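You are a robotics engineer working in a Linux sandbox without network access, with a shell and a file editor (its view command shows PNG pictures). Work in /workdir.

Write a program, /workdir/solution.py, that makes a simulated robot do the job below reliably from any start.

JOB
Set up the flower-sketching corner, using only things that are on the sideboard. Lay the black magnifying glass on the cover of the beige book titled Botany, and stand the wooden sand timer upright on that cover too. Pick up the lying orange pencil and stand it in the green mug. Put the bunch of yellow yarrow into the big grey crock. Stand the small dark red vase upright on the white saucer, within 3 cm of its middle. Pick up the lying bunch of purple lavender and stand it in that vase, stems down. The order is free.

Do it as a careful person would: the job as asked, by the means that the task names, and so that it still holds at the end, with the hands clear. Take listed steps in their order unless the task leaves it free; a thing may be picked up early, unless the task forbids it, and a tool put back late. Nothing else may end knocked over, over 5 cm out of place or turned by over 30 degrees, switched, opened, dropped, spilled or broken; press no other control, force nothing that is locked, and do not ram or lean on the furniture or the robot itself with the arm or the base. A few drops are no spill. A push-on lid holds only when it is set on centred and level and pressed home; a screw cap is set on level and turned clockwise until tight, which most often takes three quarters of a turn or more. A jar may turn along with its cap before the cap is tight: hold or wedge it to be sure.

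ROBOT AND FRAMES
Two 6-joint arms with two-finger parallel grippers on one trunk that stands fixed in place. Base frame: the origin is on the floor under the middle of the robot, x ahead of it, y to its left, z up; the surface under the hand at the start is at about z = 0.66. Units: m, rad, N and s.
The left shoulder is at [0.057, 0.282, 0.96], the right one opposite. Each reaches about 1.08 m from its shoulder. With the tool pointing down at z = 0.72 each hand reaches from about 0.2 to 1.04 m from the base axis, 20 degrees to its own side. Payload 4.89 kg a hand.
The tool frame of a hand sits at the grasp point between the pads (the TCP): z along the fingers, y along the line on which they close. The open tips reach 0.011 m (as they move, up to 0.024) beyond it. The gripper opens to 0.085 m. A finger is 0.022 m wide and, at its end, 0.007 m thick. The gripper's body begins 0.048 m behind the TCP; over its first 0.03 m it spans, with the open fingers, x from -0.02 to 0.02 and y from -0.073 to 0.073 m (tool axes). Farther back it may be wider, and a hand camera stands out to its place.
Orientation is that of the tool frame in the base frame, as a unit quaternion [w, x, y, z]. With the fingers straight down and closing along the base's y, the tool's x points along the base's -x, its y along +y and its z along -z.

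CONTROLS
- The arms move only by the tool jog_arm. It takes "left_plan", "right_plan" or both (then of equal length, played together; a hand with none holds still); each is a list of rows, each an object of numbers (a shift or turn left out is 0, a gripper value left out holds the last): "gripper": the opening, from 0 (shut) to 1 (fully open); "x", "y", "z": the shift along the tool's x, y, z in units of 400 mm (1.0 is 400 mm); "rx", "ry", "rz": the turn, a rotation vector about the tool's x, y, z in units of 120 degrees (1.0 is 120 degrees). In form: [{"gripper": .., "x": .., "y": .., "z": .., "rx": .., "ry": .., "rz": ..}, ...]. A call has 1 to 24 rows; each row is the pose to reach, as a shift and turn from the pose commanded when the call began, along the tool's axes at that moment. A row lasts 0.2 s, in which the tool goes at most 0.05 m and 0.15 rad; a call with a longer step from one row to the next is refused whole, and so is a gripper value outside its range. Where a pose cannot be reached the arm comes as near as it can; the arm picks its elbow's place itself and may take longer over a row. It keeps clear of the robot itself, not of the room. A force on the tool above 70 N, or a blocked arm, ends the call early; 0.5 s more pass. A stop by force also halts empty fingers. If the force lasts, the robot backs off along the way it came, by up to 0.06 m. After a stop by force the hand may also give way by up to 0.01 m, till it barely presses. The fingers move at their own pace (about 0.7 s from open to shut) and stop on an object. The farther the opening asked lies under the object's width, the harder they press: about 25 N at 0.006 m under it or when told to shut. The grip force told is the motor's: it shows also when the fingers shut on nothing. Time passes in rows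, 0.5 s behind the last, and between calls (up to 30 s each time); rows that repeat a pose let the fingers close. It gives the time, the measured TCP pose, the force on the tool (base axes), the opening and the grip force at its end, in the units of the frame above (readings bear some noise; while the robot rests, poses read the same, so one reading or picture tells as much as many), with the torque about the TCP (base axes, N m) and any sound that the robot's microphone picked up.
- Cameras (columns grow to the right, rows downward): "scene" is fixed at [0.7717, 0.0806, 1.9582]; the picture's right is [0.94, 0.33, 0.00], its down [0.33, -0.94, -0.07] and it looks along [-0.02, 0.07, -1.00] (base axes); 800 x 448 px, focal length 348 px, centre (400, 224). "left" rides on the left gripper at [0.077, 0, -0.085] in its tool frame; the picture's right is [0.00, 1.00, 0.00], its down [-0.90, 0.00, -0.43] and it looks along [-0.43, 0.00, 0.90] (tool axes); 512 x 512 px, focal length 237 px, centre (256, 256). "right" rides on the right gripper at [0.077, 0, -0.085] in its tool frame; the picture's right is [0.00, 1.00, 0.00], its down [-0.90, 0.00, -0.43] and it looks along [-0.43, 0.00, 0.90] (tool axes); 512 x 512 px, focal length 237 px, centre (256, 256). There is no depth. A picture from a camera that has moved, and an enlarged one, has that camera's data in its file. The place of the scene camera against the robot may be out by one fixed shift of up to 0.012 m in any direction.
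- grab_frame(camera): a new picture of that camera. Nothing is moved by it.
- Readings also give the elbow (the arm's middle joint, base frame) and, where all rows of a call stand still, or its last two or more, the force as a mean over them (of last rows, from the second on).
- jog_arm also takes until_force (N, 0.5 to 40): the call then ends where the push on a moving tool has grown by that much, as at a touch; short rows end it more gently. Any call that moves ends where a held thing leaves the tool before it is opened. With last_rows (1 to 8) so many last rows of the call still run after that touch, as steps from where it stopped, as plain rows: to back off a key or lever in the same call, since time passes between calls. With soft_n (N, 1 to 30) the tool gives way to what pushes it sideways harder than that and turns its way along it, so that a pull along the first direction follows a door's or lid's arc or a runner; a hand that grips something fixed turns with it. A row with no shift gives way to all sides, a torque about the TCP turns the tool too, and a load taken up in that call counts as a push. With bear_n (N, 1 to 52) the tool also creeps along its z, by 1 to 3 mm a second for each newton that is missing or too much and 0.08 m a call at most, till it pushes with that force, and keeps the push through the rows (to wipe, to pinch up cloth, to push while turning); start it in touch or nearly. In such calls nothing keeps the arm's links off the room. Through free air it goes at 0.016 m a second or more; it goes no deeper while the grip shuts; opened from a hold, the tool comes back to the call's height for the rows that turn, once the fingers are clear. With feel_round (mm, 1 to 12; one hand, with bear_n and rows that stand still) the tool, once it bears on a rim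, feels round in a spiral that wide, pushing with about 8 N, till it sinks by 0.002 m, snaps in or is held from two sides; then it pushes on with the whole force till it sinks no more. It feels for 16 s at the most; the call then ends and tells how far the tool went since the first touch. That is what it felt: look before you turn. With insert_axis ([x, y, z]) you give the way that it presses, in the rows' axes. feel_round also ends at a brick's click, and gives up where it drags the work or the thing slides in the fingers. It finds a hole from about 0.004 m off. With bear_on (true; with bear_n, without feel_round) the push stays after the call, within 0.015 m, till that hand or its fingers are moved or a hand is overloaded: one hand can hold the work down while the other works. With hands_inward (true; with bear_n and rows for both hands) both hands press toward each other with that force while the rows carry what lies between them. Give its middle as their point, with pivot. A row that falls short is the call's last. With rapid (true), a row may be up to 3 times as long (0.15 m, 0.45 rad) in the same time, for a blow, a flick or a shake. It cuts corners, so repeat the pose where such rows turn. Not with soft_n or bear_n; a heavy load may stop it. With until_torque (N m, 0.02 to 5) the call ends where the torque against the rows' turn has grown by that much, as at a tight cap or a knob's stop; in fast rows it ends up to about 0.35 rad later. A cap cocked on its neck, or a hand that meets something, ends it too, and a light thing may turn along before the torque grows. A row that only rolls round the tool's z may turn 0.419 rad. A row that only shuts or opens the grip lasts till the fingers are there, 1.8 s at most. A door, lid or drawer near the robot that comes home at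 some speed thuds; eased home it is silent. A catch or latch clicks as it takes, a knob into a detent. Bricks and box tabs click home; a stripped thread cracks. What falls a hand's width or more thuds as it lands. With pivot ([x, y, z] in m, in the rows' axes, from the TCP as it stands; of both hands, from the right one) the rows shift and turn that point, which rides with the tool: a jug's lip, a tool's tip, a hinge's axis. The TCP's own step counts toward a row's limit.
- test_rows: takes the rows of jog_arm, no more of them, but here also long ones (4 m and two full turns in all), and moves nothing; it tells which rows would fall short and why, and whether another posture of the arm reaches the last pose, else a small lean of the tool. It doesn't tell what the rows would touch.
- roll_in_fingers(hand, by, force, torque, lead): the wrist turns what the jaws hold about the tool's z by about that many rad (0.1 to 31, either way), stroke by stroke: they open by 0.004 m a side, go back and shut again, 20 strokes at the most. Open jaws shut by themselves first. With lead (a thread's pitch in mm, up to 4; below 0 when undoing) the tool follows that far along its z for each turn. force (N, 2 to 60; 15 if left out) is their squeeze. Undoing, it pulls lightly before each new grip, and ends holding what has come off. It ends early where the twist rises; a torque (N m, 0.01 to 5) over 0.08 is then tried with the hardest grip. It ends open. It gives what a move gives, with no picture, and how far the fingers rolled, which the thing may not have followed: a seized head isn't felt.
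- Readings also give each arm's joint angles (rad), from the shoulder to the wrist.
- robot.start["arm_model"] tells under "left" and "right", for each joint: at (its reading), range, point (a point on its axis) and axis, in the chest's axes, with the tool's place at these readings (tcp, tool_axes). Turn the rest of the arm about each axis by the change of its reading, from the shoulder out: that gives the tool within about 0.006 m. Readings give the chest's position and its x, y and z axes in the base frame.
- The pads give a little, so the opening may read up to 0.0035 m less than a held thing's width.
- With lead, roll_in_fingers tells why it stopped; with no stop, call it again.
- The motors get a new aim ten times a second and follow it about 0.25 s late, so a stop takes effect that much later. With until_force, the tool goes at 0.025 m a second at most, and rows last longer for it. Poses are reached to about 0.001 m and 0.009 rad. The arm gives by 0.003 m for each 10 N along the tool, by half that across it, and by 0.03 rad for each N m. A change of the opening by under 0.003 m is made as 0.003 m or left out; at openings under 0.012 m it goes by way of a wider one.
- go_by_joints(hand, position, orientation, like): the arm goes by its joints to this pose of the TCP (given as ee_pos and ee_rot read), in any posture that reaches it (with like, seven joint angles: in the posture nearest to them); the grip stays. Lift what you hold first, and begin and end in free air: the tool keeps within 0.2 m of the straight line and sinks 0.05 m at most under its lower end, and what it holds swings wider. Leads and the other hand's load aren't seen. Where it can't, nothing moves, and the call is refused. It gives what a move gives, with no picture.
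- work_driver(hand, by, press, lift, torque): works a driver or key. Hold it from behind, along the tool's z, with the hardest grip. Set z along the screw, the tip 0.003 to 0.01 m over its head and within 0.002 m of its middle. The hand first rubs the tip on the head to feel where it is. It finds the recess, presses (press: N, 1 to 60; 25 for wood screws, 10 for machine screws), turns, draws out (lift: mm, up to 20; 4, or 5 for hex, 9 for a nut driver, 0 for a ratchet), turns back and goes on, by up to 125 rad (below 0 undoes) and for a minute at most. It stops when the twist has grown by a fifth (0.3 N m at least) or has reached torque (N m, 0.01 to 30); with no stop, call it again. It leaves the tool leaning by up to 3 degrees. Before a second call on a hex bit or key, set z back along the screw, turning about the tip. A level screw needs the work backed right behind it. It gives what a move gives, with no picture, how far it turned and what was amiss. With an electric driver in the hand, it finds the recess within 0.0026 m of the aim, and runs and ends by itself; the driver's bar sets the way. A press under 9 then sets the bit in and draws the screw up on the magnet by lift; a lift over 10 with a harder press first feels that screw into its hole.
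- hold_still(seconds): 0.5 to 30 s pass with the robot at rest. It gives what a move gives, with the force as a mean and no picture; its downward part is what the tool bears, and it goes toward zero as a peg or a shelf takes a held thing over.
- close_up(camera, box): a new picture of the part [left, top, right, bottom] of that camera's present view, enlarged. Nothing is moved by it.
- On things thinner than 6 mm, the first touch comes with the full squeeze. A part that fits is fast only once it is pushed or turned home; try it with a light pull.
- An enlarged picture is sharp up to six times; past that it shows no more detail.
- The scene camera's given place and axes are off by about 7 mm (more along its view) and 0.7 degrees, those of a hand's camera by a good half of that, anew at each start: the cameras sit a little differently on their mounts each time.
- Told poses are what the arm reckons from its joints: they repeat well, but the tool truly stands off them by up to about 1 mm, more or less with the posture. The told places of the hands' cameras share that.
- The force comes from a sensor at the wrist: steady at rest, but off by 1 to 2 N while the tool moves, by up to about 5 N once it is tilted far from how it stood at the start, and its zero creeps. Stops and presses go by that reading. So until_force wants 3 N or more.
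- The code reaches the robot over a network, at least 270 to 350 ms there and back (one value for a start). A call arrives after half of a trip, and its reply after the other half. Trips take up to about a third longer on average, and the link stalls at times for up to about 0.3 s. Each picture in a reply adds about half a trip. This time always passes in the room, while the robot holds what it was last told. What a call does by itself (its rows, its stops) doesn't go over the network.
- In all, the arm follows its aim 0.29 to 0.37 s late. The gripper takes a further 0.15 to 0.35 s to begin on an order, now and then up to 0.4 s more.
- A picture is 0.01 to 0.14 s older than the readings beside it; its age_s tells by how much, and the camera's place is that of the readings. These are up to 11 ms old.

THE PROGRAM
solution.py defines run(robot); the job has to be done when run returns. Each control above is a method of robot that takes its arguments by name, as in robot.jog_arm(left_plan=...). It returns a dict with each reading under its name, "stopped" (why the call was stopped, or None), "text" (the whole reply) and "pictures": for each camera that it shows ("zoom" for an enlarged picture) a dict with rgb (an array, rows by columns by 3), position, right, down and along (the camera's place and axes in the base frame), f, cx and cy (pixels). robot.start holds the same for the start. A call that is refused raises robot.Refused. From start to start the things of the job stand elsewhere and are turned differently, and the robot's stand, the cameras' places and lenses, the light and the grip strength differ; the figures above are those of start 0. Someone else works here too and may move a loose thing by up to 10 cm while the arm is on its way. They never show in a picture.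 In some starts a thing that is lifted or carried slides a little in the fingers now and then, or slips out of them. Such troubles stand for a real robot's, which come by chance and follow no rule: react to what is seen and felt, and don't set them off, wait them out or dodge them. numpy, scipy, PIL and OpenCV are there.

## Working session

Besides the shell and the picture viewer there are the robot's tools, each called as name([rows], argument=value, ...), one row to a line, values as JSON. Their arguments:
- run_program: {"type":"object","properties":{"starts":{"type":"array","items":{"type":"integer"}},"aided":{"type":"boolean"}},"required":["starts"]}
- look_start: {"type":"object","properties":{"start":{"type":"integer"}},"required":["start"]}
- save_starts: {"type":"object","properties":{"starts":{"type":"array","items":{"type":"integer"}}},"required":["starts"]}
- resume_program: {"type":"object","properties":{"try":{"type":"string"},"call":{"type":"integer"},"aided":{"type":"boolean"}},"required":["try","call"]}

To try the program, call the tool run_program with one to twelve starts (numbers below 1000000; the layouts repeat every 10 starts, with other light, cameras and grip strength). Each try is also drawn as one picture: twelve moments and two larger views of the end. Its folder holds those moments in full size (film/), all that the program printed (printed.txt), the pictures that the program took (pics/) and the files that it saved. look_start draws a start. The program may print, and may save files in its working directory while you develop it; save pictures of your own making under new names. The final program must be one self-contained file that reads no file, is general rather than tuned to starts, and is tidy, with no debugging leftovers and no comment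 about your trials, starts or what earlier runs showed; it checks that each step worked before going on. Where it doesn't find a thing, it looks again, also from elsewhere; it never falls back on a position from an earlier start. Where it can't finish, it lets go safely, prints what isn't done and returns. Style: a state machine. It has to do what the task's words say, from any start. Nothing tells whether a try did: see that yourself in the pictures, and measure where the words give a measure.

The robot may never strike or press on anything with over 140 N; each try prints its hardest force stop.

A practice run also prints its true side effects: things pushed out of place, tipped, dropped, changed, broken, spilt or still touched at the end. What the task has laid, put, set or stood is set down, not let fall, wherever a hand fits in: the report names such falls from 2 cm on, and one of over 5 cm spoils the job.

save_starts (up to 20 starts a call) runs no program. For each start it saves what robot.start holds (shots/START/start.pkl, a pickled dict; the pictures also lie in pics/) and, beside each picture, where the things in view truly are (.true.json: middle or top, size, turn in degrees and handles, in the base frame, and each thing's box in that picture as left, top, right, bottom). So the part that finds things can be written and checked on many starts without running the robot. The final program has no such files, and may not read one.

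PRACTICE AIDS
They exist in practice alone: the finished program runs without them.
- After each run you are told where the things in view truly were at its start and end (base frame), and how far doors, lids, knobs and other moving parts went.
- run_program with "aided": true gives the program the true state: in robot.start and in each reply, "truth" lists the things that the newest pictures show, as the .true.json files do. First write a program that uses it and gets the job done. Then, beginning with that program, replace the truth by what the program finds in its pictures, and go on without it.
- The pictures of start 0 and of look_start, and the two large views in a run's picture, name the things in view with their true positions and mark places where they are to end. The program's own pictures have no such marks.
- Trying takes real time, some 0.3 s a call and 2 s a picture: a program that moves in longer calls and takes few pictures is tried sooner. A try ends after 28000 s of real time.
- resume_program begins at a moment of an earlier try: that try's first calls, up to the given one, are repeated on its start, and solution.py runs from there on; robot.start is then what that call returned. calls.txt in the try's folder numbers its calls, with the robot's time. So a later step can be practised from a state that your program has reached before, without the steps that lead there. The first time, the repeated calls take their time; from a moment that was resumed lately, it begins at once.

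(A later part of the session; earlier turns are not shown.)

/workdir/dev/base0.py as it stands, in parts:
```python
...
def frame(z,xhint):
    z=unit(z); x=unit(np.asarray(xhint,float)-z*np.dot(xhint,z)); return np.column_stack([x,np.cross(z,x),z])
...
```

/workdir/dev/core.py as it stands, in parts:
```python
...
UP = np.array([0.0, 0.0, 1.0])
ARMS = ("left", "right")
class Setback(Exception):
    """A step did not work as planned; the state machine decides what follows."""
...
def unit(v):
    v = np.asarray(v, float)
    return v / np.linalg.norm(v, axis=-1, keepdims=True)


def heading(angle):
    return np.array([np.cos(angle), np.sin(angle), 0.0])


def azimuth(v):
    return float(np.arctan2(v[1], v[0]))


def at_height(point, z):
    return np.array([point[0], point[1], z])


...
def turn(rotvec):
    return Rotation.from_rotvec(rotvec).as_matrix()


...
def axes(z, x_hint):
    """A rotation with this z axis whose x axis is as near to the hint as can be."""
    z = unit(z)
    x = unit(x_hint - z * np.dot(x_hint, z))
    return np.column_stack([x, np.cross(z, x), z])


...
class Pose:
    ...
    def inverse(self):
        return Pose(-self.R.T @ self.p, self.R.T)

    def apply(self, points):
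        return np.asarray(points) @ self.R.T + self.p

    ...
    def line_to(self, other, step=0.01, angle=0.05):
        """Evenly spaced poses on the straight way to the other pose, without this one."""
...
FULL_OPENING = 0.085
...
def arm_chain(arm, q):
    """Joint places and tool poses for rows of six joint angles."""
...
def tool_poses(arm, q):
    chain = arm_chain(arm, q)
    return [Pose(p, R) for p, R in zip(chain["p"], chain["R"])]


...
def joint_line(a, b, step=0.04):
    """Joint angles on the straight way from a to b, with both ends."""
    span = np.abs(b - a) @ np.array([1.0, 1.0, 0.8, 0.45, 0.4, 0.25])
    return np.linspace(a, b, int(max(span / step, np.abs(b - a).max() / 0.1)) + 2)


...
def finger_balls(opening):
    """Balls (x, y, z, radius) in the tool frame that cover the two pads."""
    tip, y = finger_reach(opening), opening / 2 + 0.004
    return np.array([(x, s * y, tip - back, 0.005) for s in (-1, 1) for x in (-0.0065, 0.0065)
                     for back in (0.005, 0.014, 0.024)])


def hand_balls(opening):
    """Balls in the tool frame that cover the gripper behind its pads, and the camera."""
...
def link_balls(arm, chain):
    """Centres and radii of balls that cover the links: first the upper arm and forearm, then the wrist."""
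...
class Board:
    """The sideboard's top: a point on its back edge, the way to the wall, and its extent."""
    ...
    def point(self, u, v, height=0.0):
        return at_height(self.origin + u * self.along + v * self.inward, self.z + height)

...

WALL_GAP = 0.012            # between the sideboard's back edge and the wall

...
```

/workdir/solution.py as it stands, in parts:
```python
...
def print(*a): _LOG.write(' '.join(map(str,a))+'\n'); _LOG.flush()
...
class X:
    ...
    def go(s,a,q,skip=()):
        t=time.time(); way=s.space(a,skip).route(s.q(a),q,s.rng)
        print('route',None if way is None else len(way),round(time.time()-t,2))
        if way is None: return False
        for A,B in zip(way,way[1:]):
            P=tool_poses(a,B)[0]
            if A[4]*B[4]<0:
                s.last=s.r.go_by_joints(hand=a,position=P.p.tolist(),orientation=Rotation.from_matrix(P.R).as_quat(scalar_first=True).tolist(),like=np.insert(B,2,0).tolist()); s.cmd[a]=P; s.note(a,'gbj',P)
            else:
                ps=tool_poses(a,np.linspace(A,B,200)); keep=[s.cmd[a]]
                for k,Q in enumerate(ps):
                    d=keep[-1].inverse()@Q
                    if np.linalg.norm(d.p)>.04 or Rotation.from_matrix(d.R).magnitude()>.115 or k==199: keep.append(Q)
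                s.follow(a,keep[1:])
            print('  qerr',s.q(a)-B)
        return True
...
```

```bash
cd /workdir; cat > src/30_view.py <<'E'
# ---------------------------------------------------------------- pictures

CAMERA_MOUNT = Pose(np.array([0.077, 0.0, -0.085]), axes([-0.4305, 0.0, 0.9026], np.array([0.0, 1.0, 0.0])))


@dataclass
class View:
    """A picture, the pose of its camera (x right, y down, z ahead) and the pixels that the robot leaves free."""
    camera: str
    rgb: np.ndarray
    pose: Pose
    f: float
    centre: np.ndarray
    free: np.ndarray = None

    @classmethod
    def of(cls, camera, picture):
        R = axes(picture["along"], np.asarray(picture["right"], float))
        return cls(camera, np.asarray(picture["rgb"], np.uint8), Pose(np.asarray(picture["position"], float), R),
                   float(picture["f"]), np.array([picture["cx"], picture["cy"]]) - 0.5)

    @property
    def size(self):
        return np.array(self.rgb.shape[1::-1])

    def pixels(self, points):
        local = (np.asarray(points) - self.pose.p) @ self.pose.R
        return self.centre + self.f * local[..., :2] / np.maximum(local[..., 2:], 1e-4)

    def rays(self, pixels):
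        flat = (np.asarray(pixels, float) - self.centre) / self.f
        return np.concatenate([flat, np.ones_like(flat[..., :1])], axis=-1) @ self.pose.R.T

    def on_plane(self, pixels, z):
        rays = self.rays(pixels)
        return self.pose.p + rays * (z - self.pose.p[2]) / np.minimum(rays[..., 2:], -1e-6)

    def grain(self, point):
        """The size of a pixel at that point."""
        return float((point - self.pose.p) @ self.pose.R[:, 2]) / self.f

    def corrected(self, error):
        return replace(self, pose=self.pose @ Pose(error[:3], turn(error[3:])))

    def hide(self, centres, radii):
        """Marks what these balls cover as not free."""
        rays = unit(self.rays(np.dstack(np.meshgrid(*(np.arange(1.5, n, 4) for n in self.size)))))
        offset = centres - self.pose.p
        distance = np.linalg.norm(offset, axis=1)
        outside = distance > radii * 1.1
        limit = np.sqrt(distance[outside] ** 2 - radii[outside] ** 2)
        free = ~(rays @ offset[outside].T > limit).any(axis=2)
        free = cv2.resize(free.astype(np.uint8), tuple(map(int, self.size)), interpolation=cv2.INTER_NEAREST) > 0
        self.free = free if self.free is None else self.free & free

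    def sample(self, points, image=None):
        """The picture's values at an array (rows, columns, 3) of points, and where they can be trusted."""
        where = np.clip(self.pixels(points), -10, 5000).astype(np.float32)
        image = self.rgb.astype(np.float32) if image is None else image
        values = cv2.remap(image, where, None, cv2.INTER_LINEAR, borderMode=cv2.BORDER_REPLICATE)
        return values, cv2.remap(self.free.astype(np.uint8), where, None, cv2.INTER_NEAREST) > 0

    def flat(self, grid, z):
        """The picture as seen from straight above, true to scale at height z."""
        image = self.rgb.astype(np.float32)
        coarser = grid.step / max(self.grain(at_height(grid.middle, z)), 1e-4)
        if coarser > 1.4:
            image = cv2.GaussianBlur(image, (0, 0), 0.4 * min(coarser, 6))
        return self.sample(grid.points(z), image)


@dataclass
class Grid:
    """A level raster; its columns run along the direction `across`."""
    middle: np.ndarray
    half: tuple
    step: float
    across: np.ndarray = field(default_factory=lambda: heading(0.0))

    @property
    def shape(self):
        return tuple(2 * int(h / self.step) + 1 for h in self.half[::-1])

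    def place(self, column, row, z):
        column, row = (np.asarray(k, float)[..., None] - n // 2 for k, n in zip((column, row), self.shape[::-1]))
        return at_height(self.middle, z) + self.step * (column * self.across + row * np.cross(UP, self.across))

    def points(self, z):
        return self.place(*np.meshgrid(np.arange(self.shape[1]), np.arange(self.shape[0])), z)


def blur(image, sigma):
    return cv2.GaussianBlur(image.astype(np.float32), (0, 0), sigma)


def channels(rgb):
    return rgb[..., 0], rgb[..., 1], rgb[..., 2]


def ramp(values, low, high):
    """Rises from 0 at low to 1 at high."""
    return np.clip((values - low) / (high - low), 0, 1).astype(np.float32)


def saturation(rgb):
    return (rgb.max(axis=-1) - rgb.min(axis=-1)) / (rgb.max(axis=-1) + 4)


def yellowness(rgb):
    """0 for red, 1 for yellow, more for green; shade and white glare leave it unchanged."""
    r, g, b = channels(rgb)
    return np.clip((g - b) / np.maximum(r - b, 12), -1, 2)


def is_wood(rgb):
    r, g, _ = channels(rgb)
    return (saturation(rgb) > 0.52) & (r > 1.3 * g) & (r > 45) & (yellowness(rgb) > 0.1)


# ---------------------------------------------------------------- the sideboard and the cameras' mounts

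SURFACE_HEIGHT = 0.66


def find_board(views, z):
    """Fits a rectangle to the wooden top; its far long side is the one at the wall."""
    grid = Grid(np.array([0.45, 0.1, z]), (0.9, 1.3), 0.004)
    flats = [view.flat(grid, z) for view in views]
    wood = np.sum([is_wood(rgb) & seen for rgb, seen in flats], axis=0)
    other = np.sum([~is_wood(rgb) & seen for rgb, seen in flats], axis=0)
    labels, count = ndimage.label(ndimage.binary_opening((wood > 0) & (wood >= 0.5 * other), iterations=3))
    if count == 0:
        raise Setback("the sideboard is not in view")
    top = labels == 1 + np.argmax(np.bincount(labels.ravel())[1:])
    points = grid.points(z)
    bare = ndimage.binary_dilation((wood == 0) & (other > 0), iterations=3)
    edge = points[top & ~ndimage.binary_erosion(top) & bare]
    angles = np.radians(np.arange(-89, 90, 0.25))
    counts = [np.bincount(np.maximum((edge @ heading(a) - 0.35) / 0.008, 0).astype(int), minlength=2)[1:] for a in angles]
    best = int(np.argmax([np.convolve(c, [1, 2, 1]).max() for c in counts]))
    inward = heading(angles[best])
    far = np.percentile(points[top] @ inward, 99) + 0.005
    for width in (0.025, 0.012, 0.007):
        line = edge[np.abs(edge @ inward - far) < width]
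        if len(line) < 40:
            raise Setback("the sideboard's back edge is not in view")
        normal = np.linalg.svd(line - line.mean(axis=0), full_matrices=False)[2][1]
        inward = unit(at_height(normal * np.sign(normal @ inward), 0))
        far = float(np.median(line @ inward))
    u, v = points[top] @ np.cross(UP, inward), points[top] @ inward - far
    rows = np.bincount((np.maximum(-v, 0) / 0.008).astype(int))
    depth = 0.008 * (1 + np.flatnonzero(rows > 0.45 * np.median(rows[:40]))[-1])
    ends = np.percentile(u, [0.1, 99.9]) + [-0.005, 0.005]
    return Board(at_height(inward * (far + 0.002), z), inward, depth, tuple(ends), z)


def board_grid(board, step, border=0.0):
    half = ((board.ends[1] - board.ends[0]) / 2 + border, board.depth / 2 + border)
    return Grid(board.point(np.mean(board.ends), -board.depth / 2), half, step, -board.along)


def wood_grain(view, grid, z):
    """The fine pattern of the top, and where there is nothing but that."""
    rgb, seen = view.flat(grid, z)
    tone = np.log(rgb[..., 1] + 20)
    sharp = np.linalg.norm(grid.points(z) - view.pose.p, axis=2) < 0.85
    plain = is_wood(blur(rgb, 1)) & (np.abs(blur(tone, 1) - blur(tone, 8)) < 0.25)
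    return blur(tone, 1) - blur(tone, 5), ndimage.binary_erosion(seen & sharp & plain, iterations=4)


def grain_matches(first, second, grid, z, reach):
    """Pairs of points at which two views show the same patch of grain, with the weight matrix of each pair."""
    (a, a_good), (b, b_good), half = first, second, 18
    usable = cv2.erode((a_good & b_good).astype(np.uint8), np.ones((2 * half + 1,) * 2), borderValue=0)
    found = []
    for row in range(half + reach, a.shape[0] - half - reach, 14):
        for column in range(half + reach, a.shape[1] - half - reach, 24):
            if not usable[row, column]:
                continue
            patch = a[row - half:row + half + 1, column - half:column + half + 1]
            area = b[row - half - reach:row + half + reach + 1, column - half - reach:column + half + reach + 1]
            score = cv2.matchTemplate(area, patch, cv2.TM_CCOEFF_NORMED)
            j, i = np.unravel_index(np.argmax(score[1:-1, 1:-1]), (2 * reach - 1,) * 2)
            peak = score[j:j + 3, i:i + 3]
            slope = np.array([peak[1, 2] - peak[1, 0], peak[2, 1] - peak[0, 1]]) / 2
            twist = (peak[0, 0] + peak[2, 2] - peak[0, 2] - peak[2, 0]) / 4
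            bend = -np.array([[peak[1] @ [1, -2, 1], twist], [twist, peak[:, 1] @ [1, -2, 1]]])
            strength, direction = (part[..., -1] for part in np.linalg.eigh(bend))
            shift = direction * (slope @ direction) / max(strength, 1e-6)
            if peak[1, 1] > 0.7 and np.linalg.norm(shift) < 0.8:
                to = np.array([column + i + 1 - reach, row + j + 1 - reach]) + shift
                normal = grid.place(*direction, 0) - grid.place(0, 0, 0)
                found.append((grid.place(column, row, z), grid.place(*to, z), unit(normal)))
    return np.reshape(found, (-1, 3, 3))


def calibrate(views, board):
    """Finds how each camera truly sits, and the top's height, such that the wood's grain agrees in all views."""
    cameras = sorted({view.camera for view in views})
    spread = np.concatenate([[0.015] * 3 + [0.015] * 3 if c == "scene" else [0.004] * 3 + [0.007] * 3 for c in cameras] + [[0.002]])
    state, grid = np.zeros(len(spread)), board_grid(board, 0.0015)

    def placed(x):
        return [view.corrected(x[6 * cameras.index(view.camera):][:6]) for view in views]

    def misfit(x):
        now, z = placed(x), board.z + x[-1]
        parts = [np.sum((now[i].on_plane(a, z) - now[j].on_plane(b, z)) * normal, axis=1) / 0.0007
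                 for i, j, a, b, normal in pairs]
        return np.concatenate([part / (1 + part ** 2) ** 0.375 for part in parts] + [x / spread])

    for reach in (14, 6, 3):
        now, z, pairs = placed(state), board.z + state[-1], []
        grains = [wood_grain(view, grid, z) for view in now]
        for i in range(len(views)):
            for j in range(i):
                found = grain_matches(grains[i], grains[j], grid, z, reach)
                if len(found):
                    pairs.append((i, j, now[i].pixels(found[:, 0]), now[j].pixels(found[:, 1]), found[:, 2]))
        state = least_squares(misfit, state, x_scale=spread, max_nfev=25).x
    return {camera: state[6 * k:6 * k + 6] for k, camera in enumerate(cameras)}, board.z + state[-1]


E
cat > src/50_rig.py <<'E'
# ---------------------------------------------------------------- the robot

class Rig:
    """The robot's controls in terms of poses in the base frame."""

    def __init__(self, robot):
        self.robot, self.reading = robot, robot.start
        self.aim = {arm: self.pose(arm) for arm in ARMS}
        self.camera_error = {}

    def pose(self, arm):
        rotation = Rotation.from_quat(np.roll(self.reading[arm + "_ee_rot"], -1))
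        return Pose(np.array(self.reading[arm + "_ee_pos"], float), rotation.as_matrix())

    def joints(self, arm):
        return np.delete(np.array(self.reading[arm + "_joint angles"], float), 2)

    def opening(self, arm):
        return float(self.reading[arm + "_opening"])

    def squeeze(self, arm):
        return float(self.reading[arm + "_grasp_force"])

    def force(self, arm):
        return np.array(self.reading[arm + "_ft_force"], float)

    def _jog(self, arm, rows, **options):
        self.reading = self.robot.jog_arm(**{arm + "_plan": rows}, **options)
        if self.reading["stopped"]:
            self.aim[arm] = self.pose(arm)
        return self.reading["stopped"]

    def follow(self, arm, poses, **options):
        """Goes through the poses, one row each. Returns why it stopped early, or None."""
        for first in range(0, len(poses), 24):
            steps = [self.aim[arm].inverse() @ pose for pose in poses[first:first + 24]]
            rows = [np.append(s.p / 0.4, Rotation.from_matrix(s.R).as_rotvec() / np.radians(120)) for s in steps]
            stopped = self._jog(arm, [dict(zip(("x", "y", "z", "rx", "ry", "rz"), row.tolist())) for row in rows], **options)
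            if stopped:
                return stopped
            self.aim[arm] = poses[first + len(steps) - 1]
            if np.linalg.norm(self.aim[arm].p - self.pose(arm).p) > 0.02:
                self.aim[arm] = self.pose(arm)
                return "the arm fell short"
        return None

    def move(self, arm, pose, pace=0.025, **options):
        return self.follow(arm, self.aim[arm].line_to(pose, pace, 3 * pace), **options)

    def travel(self, arm, corners, pace):
        """Follows a route in joint space; pace is the longest step of a row."""
        for a, b in zip(corners, corners[1:]):
            if a[4] * b[4] < 0:
                stopped = self._change_posture(arm, b)
            else:
                stopped = self.follow(arm, paced(self.aim[arm], tool_poses(arm, joint_line(a, b, 0.004)), pace))
            if stopped or np.abs(self.joints(arm) - b).max() > 0.15:
                return stopped or "the arm took another posture"
        return None

    def _change_posture(self, arm, q):
        pose = tool_poses(arm, q)[0]
        try:
            self.reading = self.robot.go_by_joints(
                hand=arm, position=pose.p.tolist(), like=np.insert(q, 2, 0.0).tolist(),
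                orientation=np.roll(Rotation.from_matrix(pose.R).as_quat(), 1).tolist())
        except self.robot.Refused as refusal:
            return str(refusal)
        self.aim[arm] = self.pose(arm) if self.reading["stopped"] else pose
        return self.reading["stopped"]

    def set_opening(self, arm, width):
        return self._jog(arm, [{"gripper": float(np.clip(width / FULL_OPENING, 0, 1))}])

    def rest(self, seconds=0.5):
        self.reading = self.robot.hold_still(seconds=seconds)

    def balls(self, arm):
        """Centres and radii of balls that cover this arm as it stands, its camera last."""
        centres, radii = link_balls(arm, arm_chain(arm, self.joints(arm)))
        hand = np.vstack([finger_balls(self.opening(arm)) + [0, 0, 0, 0.004], hand_balls(self.opening(arm))])
        return np.vstack([centres[0], self.pose(arm).apply(hand[:, :3])]), np.concatenate([radii, hand[:, 3]])

    def view_of(self, camera, picture):
        view = View.of(camera, picture).corrected(self.camera_error.get(camera, np.zeros(6)))
        for arm in ARMS:
            centres, radii = self.balls(arm)
            if arm == camera:
                ahead = (centres - view.pose.p) @ view.pose.R[:, 2] > 0.015
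                view.hide(centres[ahead], radii[ahead])
            else:
                view.hide(centres, radii + 0.012)
        beam = [(x, y, 0.77) for x in np.arange(-0.11, 0.13, 0.047) for y in np.arange(-0.53, 0.54, 0.053)]
        view.hide(np.array(beam), np.full(len(beam), 0.045))
        return view

    def look(self, camera):
        return self.view_of(camera, self.robot.grab_frame(camera=camera)["pictures"][camera])

    def look_closely(self, view, points):
        """An enlarged picture of the part of a present view that holds the points."""
        pixels = view.pixels(points)
        low, high = pixels.min(axis=0), pixels.max(axis=0)
        half = np.clip(((high - low) / view.size).max(), 1 / 6, 1) * view.size / 2
        middle = np.clip((low + high) / 2, half, view.size - half)
        box = np.round(np.concatenate([middle - half, middle + half])).astype(int).tolist()
        return self.view_of(view.camera, self.robot.close_up(camera=view.camera, box=box)["pictures"]["zoom"])


def paced(start, poses, pace):
    """Picks rows from closely spaced poses, so that the tool speeds up and slows down gently."""
    steps = [a.inverse() @ b for a, b in zip([start] + poses, poses)]
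    way = np.cumsum([max(np.linalg.norm(s.p), Rotation.from_matrix(s.R).magnitude() / 3) for s in steps]) / pace
    count = int(way[-1]) + 2
    speeds = np.minimum(1, 0.5 * np.minimum(np.arange(1, count + 1), np.arange(count, 0, -1)))
    rows = np.searchsorted(way, np.cumsum(speeds) / speeds.sum() * way[-1] - 1e-9)
    return [poses[k] for k in np.minimum(rows, len(poses) - 1)]


E
sed -i 's/^WALL_GAP = 0.012 /WALL_GAP = 0.024 /' src/20_plan.py
cat > dev/mk.sh <<'E'
#!/bin/bash
cd /workdir; cat src/*.py > dev/core.py; [ -n "$1" ] && cat dev/core.py "$@" > solution.py; true
E
chmod +x dev/mk.sh; dev/mk.sh
cat > dev/t2.py <<'E'
import sys; sys.path.insert(0,'dev')
from core import *
import pickle,time,json
np.set_printoptions(precision=4,suppress=True,linewidth=160)
class R: pass
for s in range(20):
    r=R(); r.start=pickle.load(open(f'shots/{s}/start.pkl','rb')); rig=Rig(r); t0=time.time()
    views=[rig.view_of(c,p) for c,p in r.start['pictures'].items()]
    b=find_board(views,.66)
    T={t['name']:t for c in ('scene','left','right') for t in json.load(open(f'shots/{s}/pics/000_{c}.true.json'))['things']}
    u,v=b.local(T['pencil']['centre'])
    print(s,round(np.degrees(azimuth(b.inward)),2),'v',round(v,4),'depth',round(b.depth,3),'ends',np.array(b.ends)-u,round(time.time()-t0,2))
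    if s==4:
        cv2.imwrite('dev/o.png',np.hstack([np.where(v.free[...,None],v.rgb,v.rgb//2+[0,0,120])[:448] for v in views]).astype('u1')[...,::-1])
E
python3 dev/t2.py
```

```text
0 44.99 v -0.4149 depth 0.496 ends [-0.7347  0.6641] 0.31
1 45.7 v -0.4207 depth 0.504 ends [-0.6694  0.4475] 0.28
2 45.04 v -0.4089 depth 0.52 ends [-0.7667  0.4256] 0.29
3 44.7 v -0.4158 depth 0.496 ends [-0.6432  0.4316] 0.29
4 45.34 v -0.4113 depth 0.496 ends [-0.6523  0.6985] 0.29
5 0.43 v -0.4044 depth 0.488 ends [-0.5916  0.6712] 0.28
6 45.43 v -0.4108 depth 0.504 ends [-0.7001  0.4518] 0.29
7 44.98 v -0.4107 depth 0.52 ends [-0.6683  0.4619] 0.29
8 44.8 v -0.4245 depth 0.52 ends [-0.6621  0.6696] 0.29
9 45.39 v -0.4108 depth 0.496 ends [-0.7513  0.7582] 0.29
10 45.51 v -0.4124 depth 0.496 ends [-0.7483  0.7169] 0.28
11 45.45 v -0.4053 depth 0.496 ends [-0.667   0.6377] 0.28
12 45.32 v -0.4151 depth 0.536 ends [-0.7518  0.4405] 0.28
13 45.39 v -0.4118 depth 0.488 ends [-0.6678  0.4623] 0.27
14 44.94 v -0.4133 depth 0.496 ends [-0.6585  0.6107] 0.28
15 0.09 v -0.4179 depth 0.496 ends [-0.584   0.6494] 0.28
16 45.4 v -0.4131 depth 0.496 ends [-0.6536  0.3983] 0.28
17 44.79 v -0.415 depth 0.496 ends [-0.6676  0.4801] 0.29
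18 45.25 v -0.4073 depth 0.528 ends [-0.6757  0.5287] 0.29
19 45.26 v -0.4121 depth 0.496 ends [-0.639   0.7444] 0.28
```

View /workdir/dev/o.png

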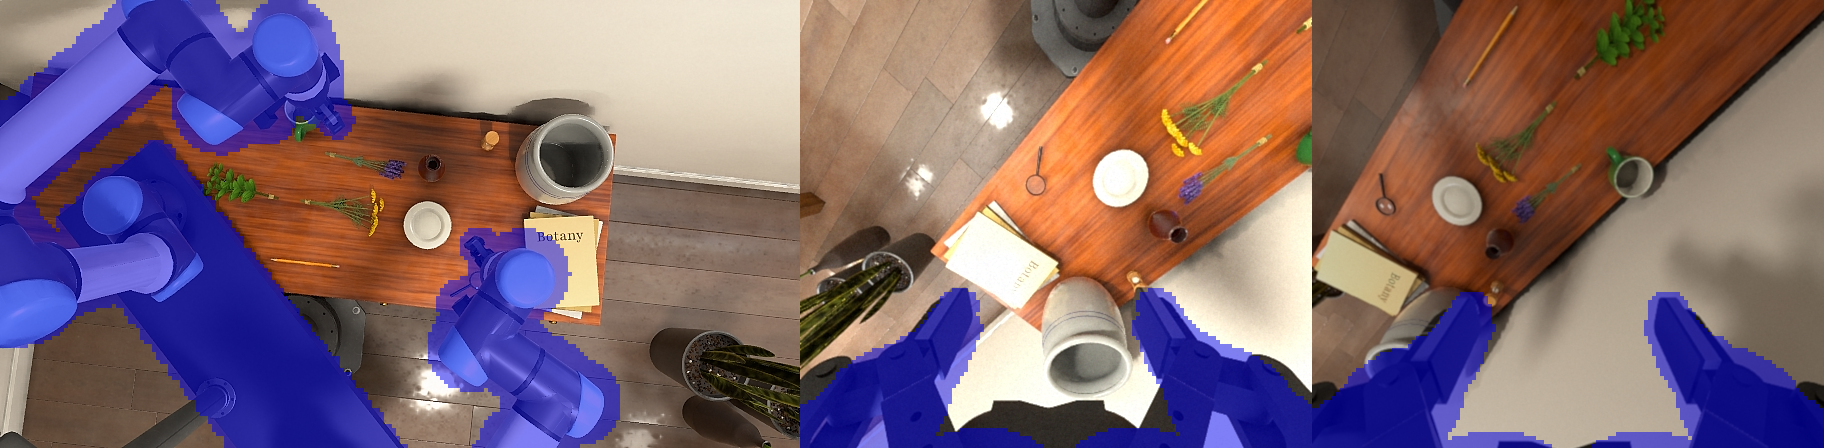

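```bash
cd /workdir && ls . src dev runs && cat src/00_head.py src/10_kin.py
```

```text
.:
dev
pics
runs
shots
solution.py
src
start0

dev:
b1.py
base0.py
beam.py
core.py
explore_lib.py
job.sh
kin.py
lst.py
m0.png
m3.png
m6.png
m9.png
mk.sh
mont.py
o.png
ortho.py
t1.py
t2.py

runs:
002_start2
003_start2
004_start12
004_start14
004_start16
004_start2
004_start4
004_start6
005_start12
005_start2
005_start4
006_start2
007_start2
008_start12
008_start14
008_start2
008_start4
008_start6

src:
00_head.py
10_kin.py
20_plan.py
30_view.py
50_rig.py
"""Sets up the flower-sketching corner on the sideboard."""
from dataclasses import dataclass, field, replace

import cv2
import numpy as np
from scipy import ndimage
from scipy.optimize import least_squares
from scipy.spatial.transform import Rotation

UP = np.array([0.0, 0.0, 1.0])
ARMS = ("left", "right")


class Setback(Exception):
    """A step did not work as planned; the state machine decides what follows."""


# ---------------------------------------------------------------- geometry

def unit(v):
    v = np.asarray(v, float)
    return v / np.linalg.norm(v, axis=-1, keepdims=True)


def heading(angle):
    return np.array([np.cos(angle), np.sin(angle), 0.0])


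def azimuth(v):
    return float(np.arctan2(v[1], v[0]))


def at_height(point, z):
    return np.array([point[0], point[1], z])


def gap(a, b):
    """Horizontal distance of two points."""
    return float(np.hypot(a[0] - b[0], a[1] - b[1]))


def turn(rotvec):
    return Rotation.from_rotvec(rotvec).as_matrix()


def turn_between(a, b):
    """The shortest rotation that takes direction a to direction b."""
    axis = np.cross(a, b)
    sine = np.linalg.norm(axis)
    return np.eye(3) if sine < 1e-9 else turn(axis / sine * np.arctan2(sine, np.dot(a, b)))


def axes(z, x_hint):
    """A rotation with this z axis whose x axis is as near to the hint as can be."""
    z = unit(z)
    x = unit(x_hint - z * np.dot(x_hint, z))
    return np.column_stack([x, np.cross(z, x), z])


@dataclass(frozen=True)
class Pose:
    p: np.ndarray
    R: np.ndarray

    def __matmul__(self, other):
        return Pose(self.p + self.R @ other.p, self.R @ other.R)

    def inverse(self):
        return Pose(-self.R.T @ self.p, self.R.T)

    def apply(self, points):
        return np.asarray(points) @ self.R.T + self.p

    def shifted(self, by):
        return Pose(self.p + by, self.R)

    def backed(self, by):
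        return self.shifted(-by * self.R[:, 2])

    def line_to(self, other, step=0.01, angle=0.05):
        """Evenly spaced poses on the straight way to the other pose, without this one."""
        spin = Rotation.from_matrix(self.R.T @ other.R).as_rotvec()
        count = int(max(np.linalg.norm(other.p - self.p) / step, np.linalg.norm(spin) / angle)) + 1
        parts = np.arange(1, count + 1) / count
        turns = turn(parts[:, None] * spin)
        return [Pose(self.p + k * (other.p - self.p), self.R @ r) for k, r in zip(parts, turns)]


# ---------------------------------------------------------------- the arms

SIDE = {"left": 1.0, "right": -1.0}
UPPER_ARM, FOREARM, WRIST_OFFSET, WRIST_LINK, TOOL_LENGTH = 0.425, 0.392, 0.134, 0.1, 0.242
JOINT_LOW = np.array([-2.92, -1.60, 0.25, -1.11, -2.92, -3.02])
JOINT_HIGH = np.array([2.92, 1.90, 2.80, 4.72, 2.92, 3.02])
WRIST_BEND = 0.22           # the least distance of the fifth joint from its singular angles
FULL_OPENING = 0.085


def shoulder(arm):
    return np.array([0.06, 0.42 * SIDE[arm], 0.96])


def arm_chain(arm, q):
    """Joint places and tool poses for rows of six joint angles."""
    q, side = np.atleast_2d(q), SIDE[arm]
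    swing = -side * q[:, 0]
    ahead = np.column_stack([np.cos(swing), np.sin(swing), np.zeros(len(q))])
    inward = -side * np.cross(UP, ahead)
    cos, sin = (lambda a: np.cos(a)[:, None]), (lambda a: np.sin(a)[:, None])
    elbow = shoulder(arm) + UPPER_ARM * (ahead * sin(q[:, 1]) + UP * cos(q[:, 1]))
    bend = q[:, 1] + q[:, 2]
    forearm_end = elbow + FOREARM * (ahead * sin(bend) + UP * cos(bend))
    link = ahead * cos(bend - q[:, 3]) - UP * sin(bend - q[:, 3])
    wrist = forearm_end + WRIST_OFFSET * inward + WRIST_LINK * link
    z = inward * cos(q[:, 4]) + side * np.cross(link, inward) * sin(q[:, 4])
    x = -link * cos(q[:, 5]) + side * np.cross(z, link) * sin(q[:, 5])
    return dict(inward=inward, elbow=elbow, forearm_end=forearm_end, link=link, wrist=wrist,
                p=wrist + TOOL_LENGTH * z, R=np.stack([x, np.cross(z, x), z], axis=2))


def tool_poses(arm, q):
    chain = arm_chain(arm, q)
    return [Pose(p, R) for p, R in zip(chain["p"], chain["R"])]


def joints_for(arm, poses, flip):
    """Joint angles for the poses in one of the two wrist postures; NaN rows are out of reach."""
    side = SIDE[arm]
    R = np.array([pose.R for pose in poses])
    x, z = R[:, :, 0], R[:, :, 2]
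    reach = np.array([pose.p for pose in poses]) - TOOL_LENGTH * z - shoulder(arm)
    dot = lambda a, b: np.sum(a * b, axis=1)
    with np.errstate(invalid="ignore", divide="ignore"):
        out = np.sqrt(reach[:, 0] ** 2 + reach[:, 1] ** 2 - WRIST_OFFSET ** 2)
        swing = np.arctan2(reach[:, 1], reach[:, 0]) + np.arctan2(side * WRIST_OFFSET, out)
        ahead = np.column_stack([np.cos(swing), np.sin(swing), np.zeros(len(R))])
        inward = -side * np.cross(UP, ahead)
        q4 = flip * np.arccos(np.clip(dot(z, inward), -1, 1))
        link = side * np.cross(inward, z) / np.sin(q4)[:, None]
        far, high = out - WRIST_LINK * dot(link, ahead), reach[:, 2] - WRIST_LINK * link[:, 2]
        q2 = np.arccos((far ** 2 + high ** 2 - UPPER_ARM ** 2 - FOREARM ** 2) / (2 * UPPER_ARM * FOREARM))
        q1 = np.arctan2(far, high) - np.arctan2(FOREARM * np.sin(q2), UPPER_ARM + FOREARM * np.cos(q2))
        q3 = (q1 + q2 + np.arctan2(link[:, 2], dot(link, ahead)) + 1.3) % (2 * np.pi) - 1.3
        q5 = np.arctan2(side * dot(x, np.cross(z, link)), -dot(x, link))
        q = np.column_stack([(-side * swing + np.pi) % (2 * np.pi) - np.pi, q1, q2, q3, q4, q5])
        good = np.all((q >= JOINT_LOW) & (q <= JOINT_HIGH), axis=1) & (np.abs(q4) > WRIST_BEND)
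    q[~good] = np.nan
    return q


def joint_line(a, b, step=0.04):
    """Joint angles on the straight way from a to b, with both ends."""
    span = np.abs(b - a) @ np.array([1.0, 1.0, 0.8, 0.45, 0.4, 0.25])
    return np.linspace(a, b, int(max(span / step, np.abs(b - a).max() / 0.1)) + 2)


def finger_reach(opening):
    """How far the finger tips reach beyond the TCP."""
    return 0.024 - 0.013 * (opening / FULL_OPENING) ** 2


def finger_balls(opening):
    """Balls (x, y, z, radius) in the tool frame that cover the two pads."""
    tip, y = finger_reach(opening), opening / 2 + 0.004
    return np.array([(x, s * y, tip - back, 0.005) for s in (-1, 1) for x in (-0.0065, 0.0065)
                     for back in (0.005, 0.014, 0.024)])


def hand_balls(opening):
    """Balls in the tool frame that cover the gripper behind its pads, and the camera."""
    tip, y, part = finger_reach(opening), opening / 2, opening / FULL_OPENING
    balls = [(0, 0, z, 0.041) for z in (-0.105, -0.125, -0.15)]
    balls += [(0, -0.018, -0.078, 0.031), (0, 0.018, -0.078, 0.031)]
    balls += [(0.05, 0, -0.105, 0.018), (0.085, 0, -0.1, 0.031)]
    for s in (-1, 1):
        balls += [(0, s * (y + 0.008), tip - 0.033, 0.014), (0, s * (y + 0.012), tip - 0.046, 0.018),
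                  (0, s * (0.034 + 0.022 * part), -0.043 - 0.008 * part, 0.019),
                  (0, s * (0.046 + 0.009 * part), -0.066 - 0.006 * part, 0.02), (0, s * 0.04, -0.085, 0.02)]
    return np.array(balls)


def link_balls(arm, chain):
    """Centres and radii of balls that cover the links: first the upper arm and forearm, then the wrist."""
    inward, elbow, end, wrist = chain["inward"], chain["elbow"], chain["forearm_end"], chain["wrist"]
    base, link, z = shoulder(arm) + 0 * elbow, chain["link"], chain["R"][:, :, 2]
    rods = [(base - 0.1 * UP, base + 0.02 * UP, 0.068, 3), (base + 0.06 * inward, base + 0.15 * inward, 0.066, 2),
            (base + 0.138 * inward, elbow + 0.138 * inward, 0.055, 8), (elbow, elbow + 0.15 * inward, 0.066, 4),
            (elbow, end, 0.046, 9), (end - 0.025 * inward, end + 0.13 * inward, 0.047, 4),
            (wrist - 0.125 * link, wrist, 0.047, 4), (wrist - 0.025 * z, wrist + 0.06 * z, 0.047, 3)]
    centres = [a + k * (b - a) for a, b, _, n in rods for k in np.linspace(0, 1, n)]
    return np.stack(centres, axis=1), np.concatenate([[r] * n for _, _, r, n in rods])


BASE_BALLS, INNER_BALLS, MID_BALLS = 5, 17, 26      # where the base, the upper arm and the forearm end in that list


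def beam_distance(points):
    """Distance from the robot's cross beam, its column and its mast."""
    out = np.abs(points - [0.005, 0.0, 0.765]) - [0.148, 0.558, 0.035]
    beam = np.linalg.norm(np.maximum(out, 0), axis=-1) + np.minimum(out.max(axis=-1), 0)
    column = np.maximum(np.hypot(points[..., 0], points[..., 1]) - 0.12, points[..., 2] - 0.76)
    return np.minimum(np.minimum(beam, column), np.hypot(points[..., 0] + 0.1, points[..., 1]) - 0.035)
```

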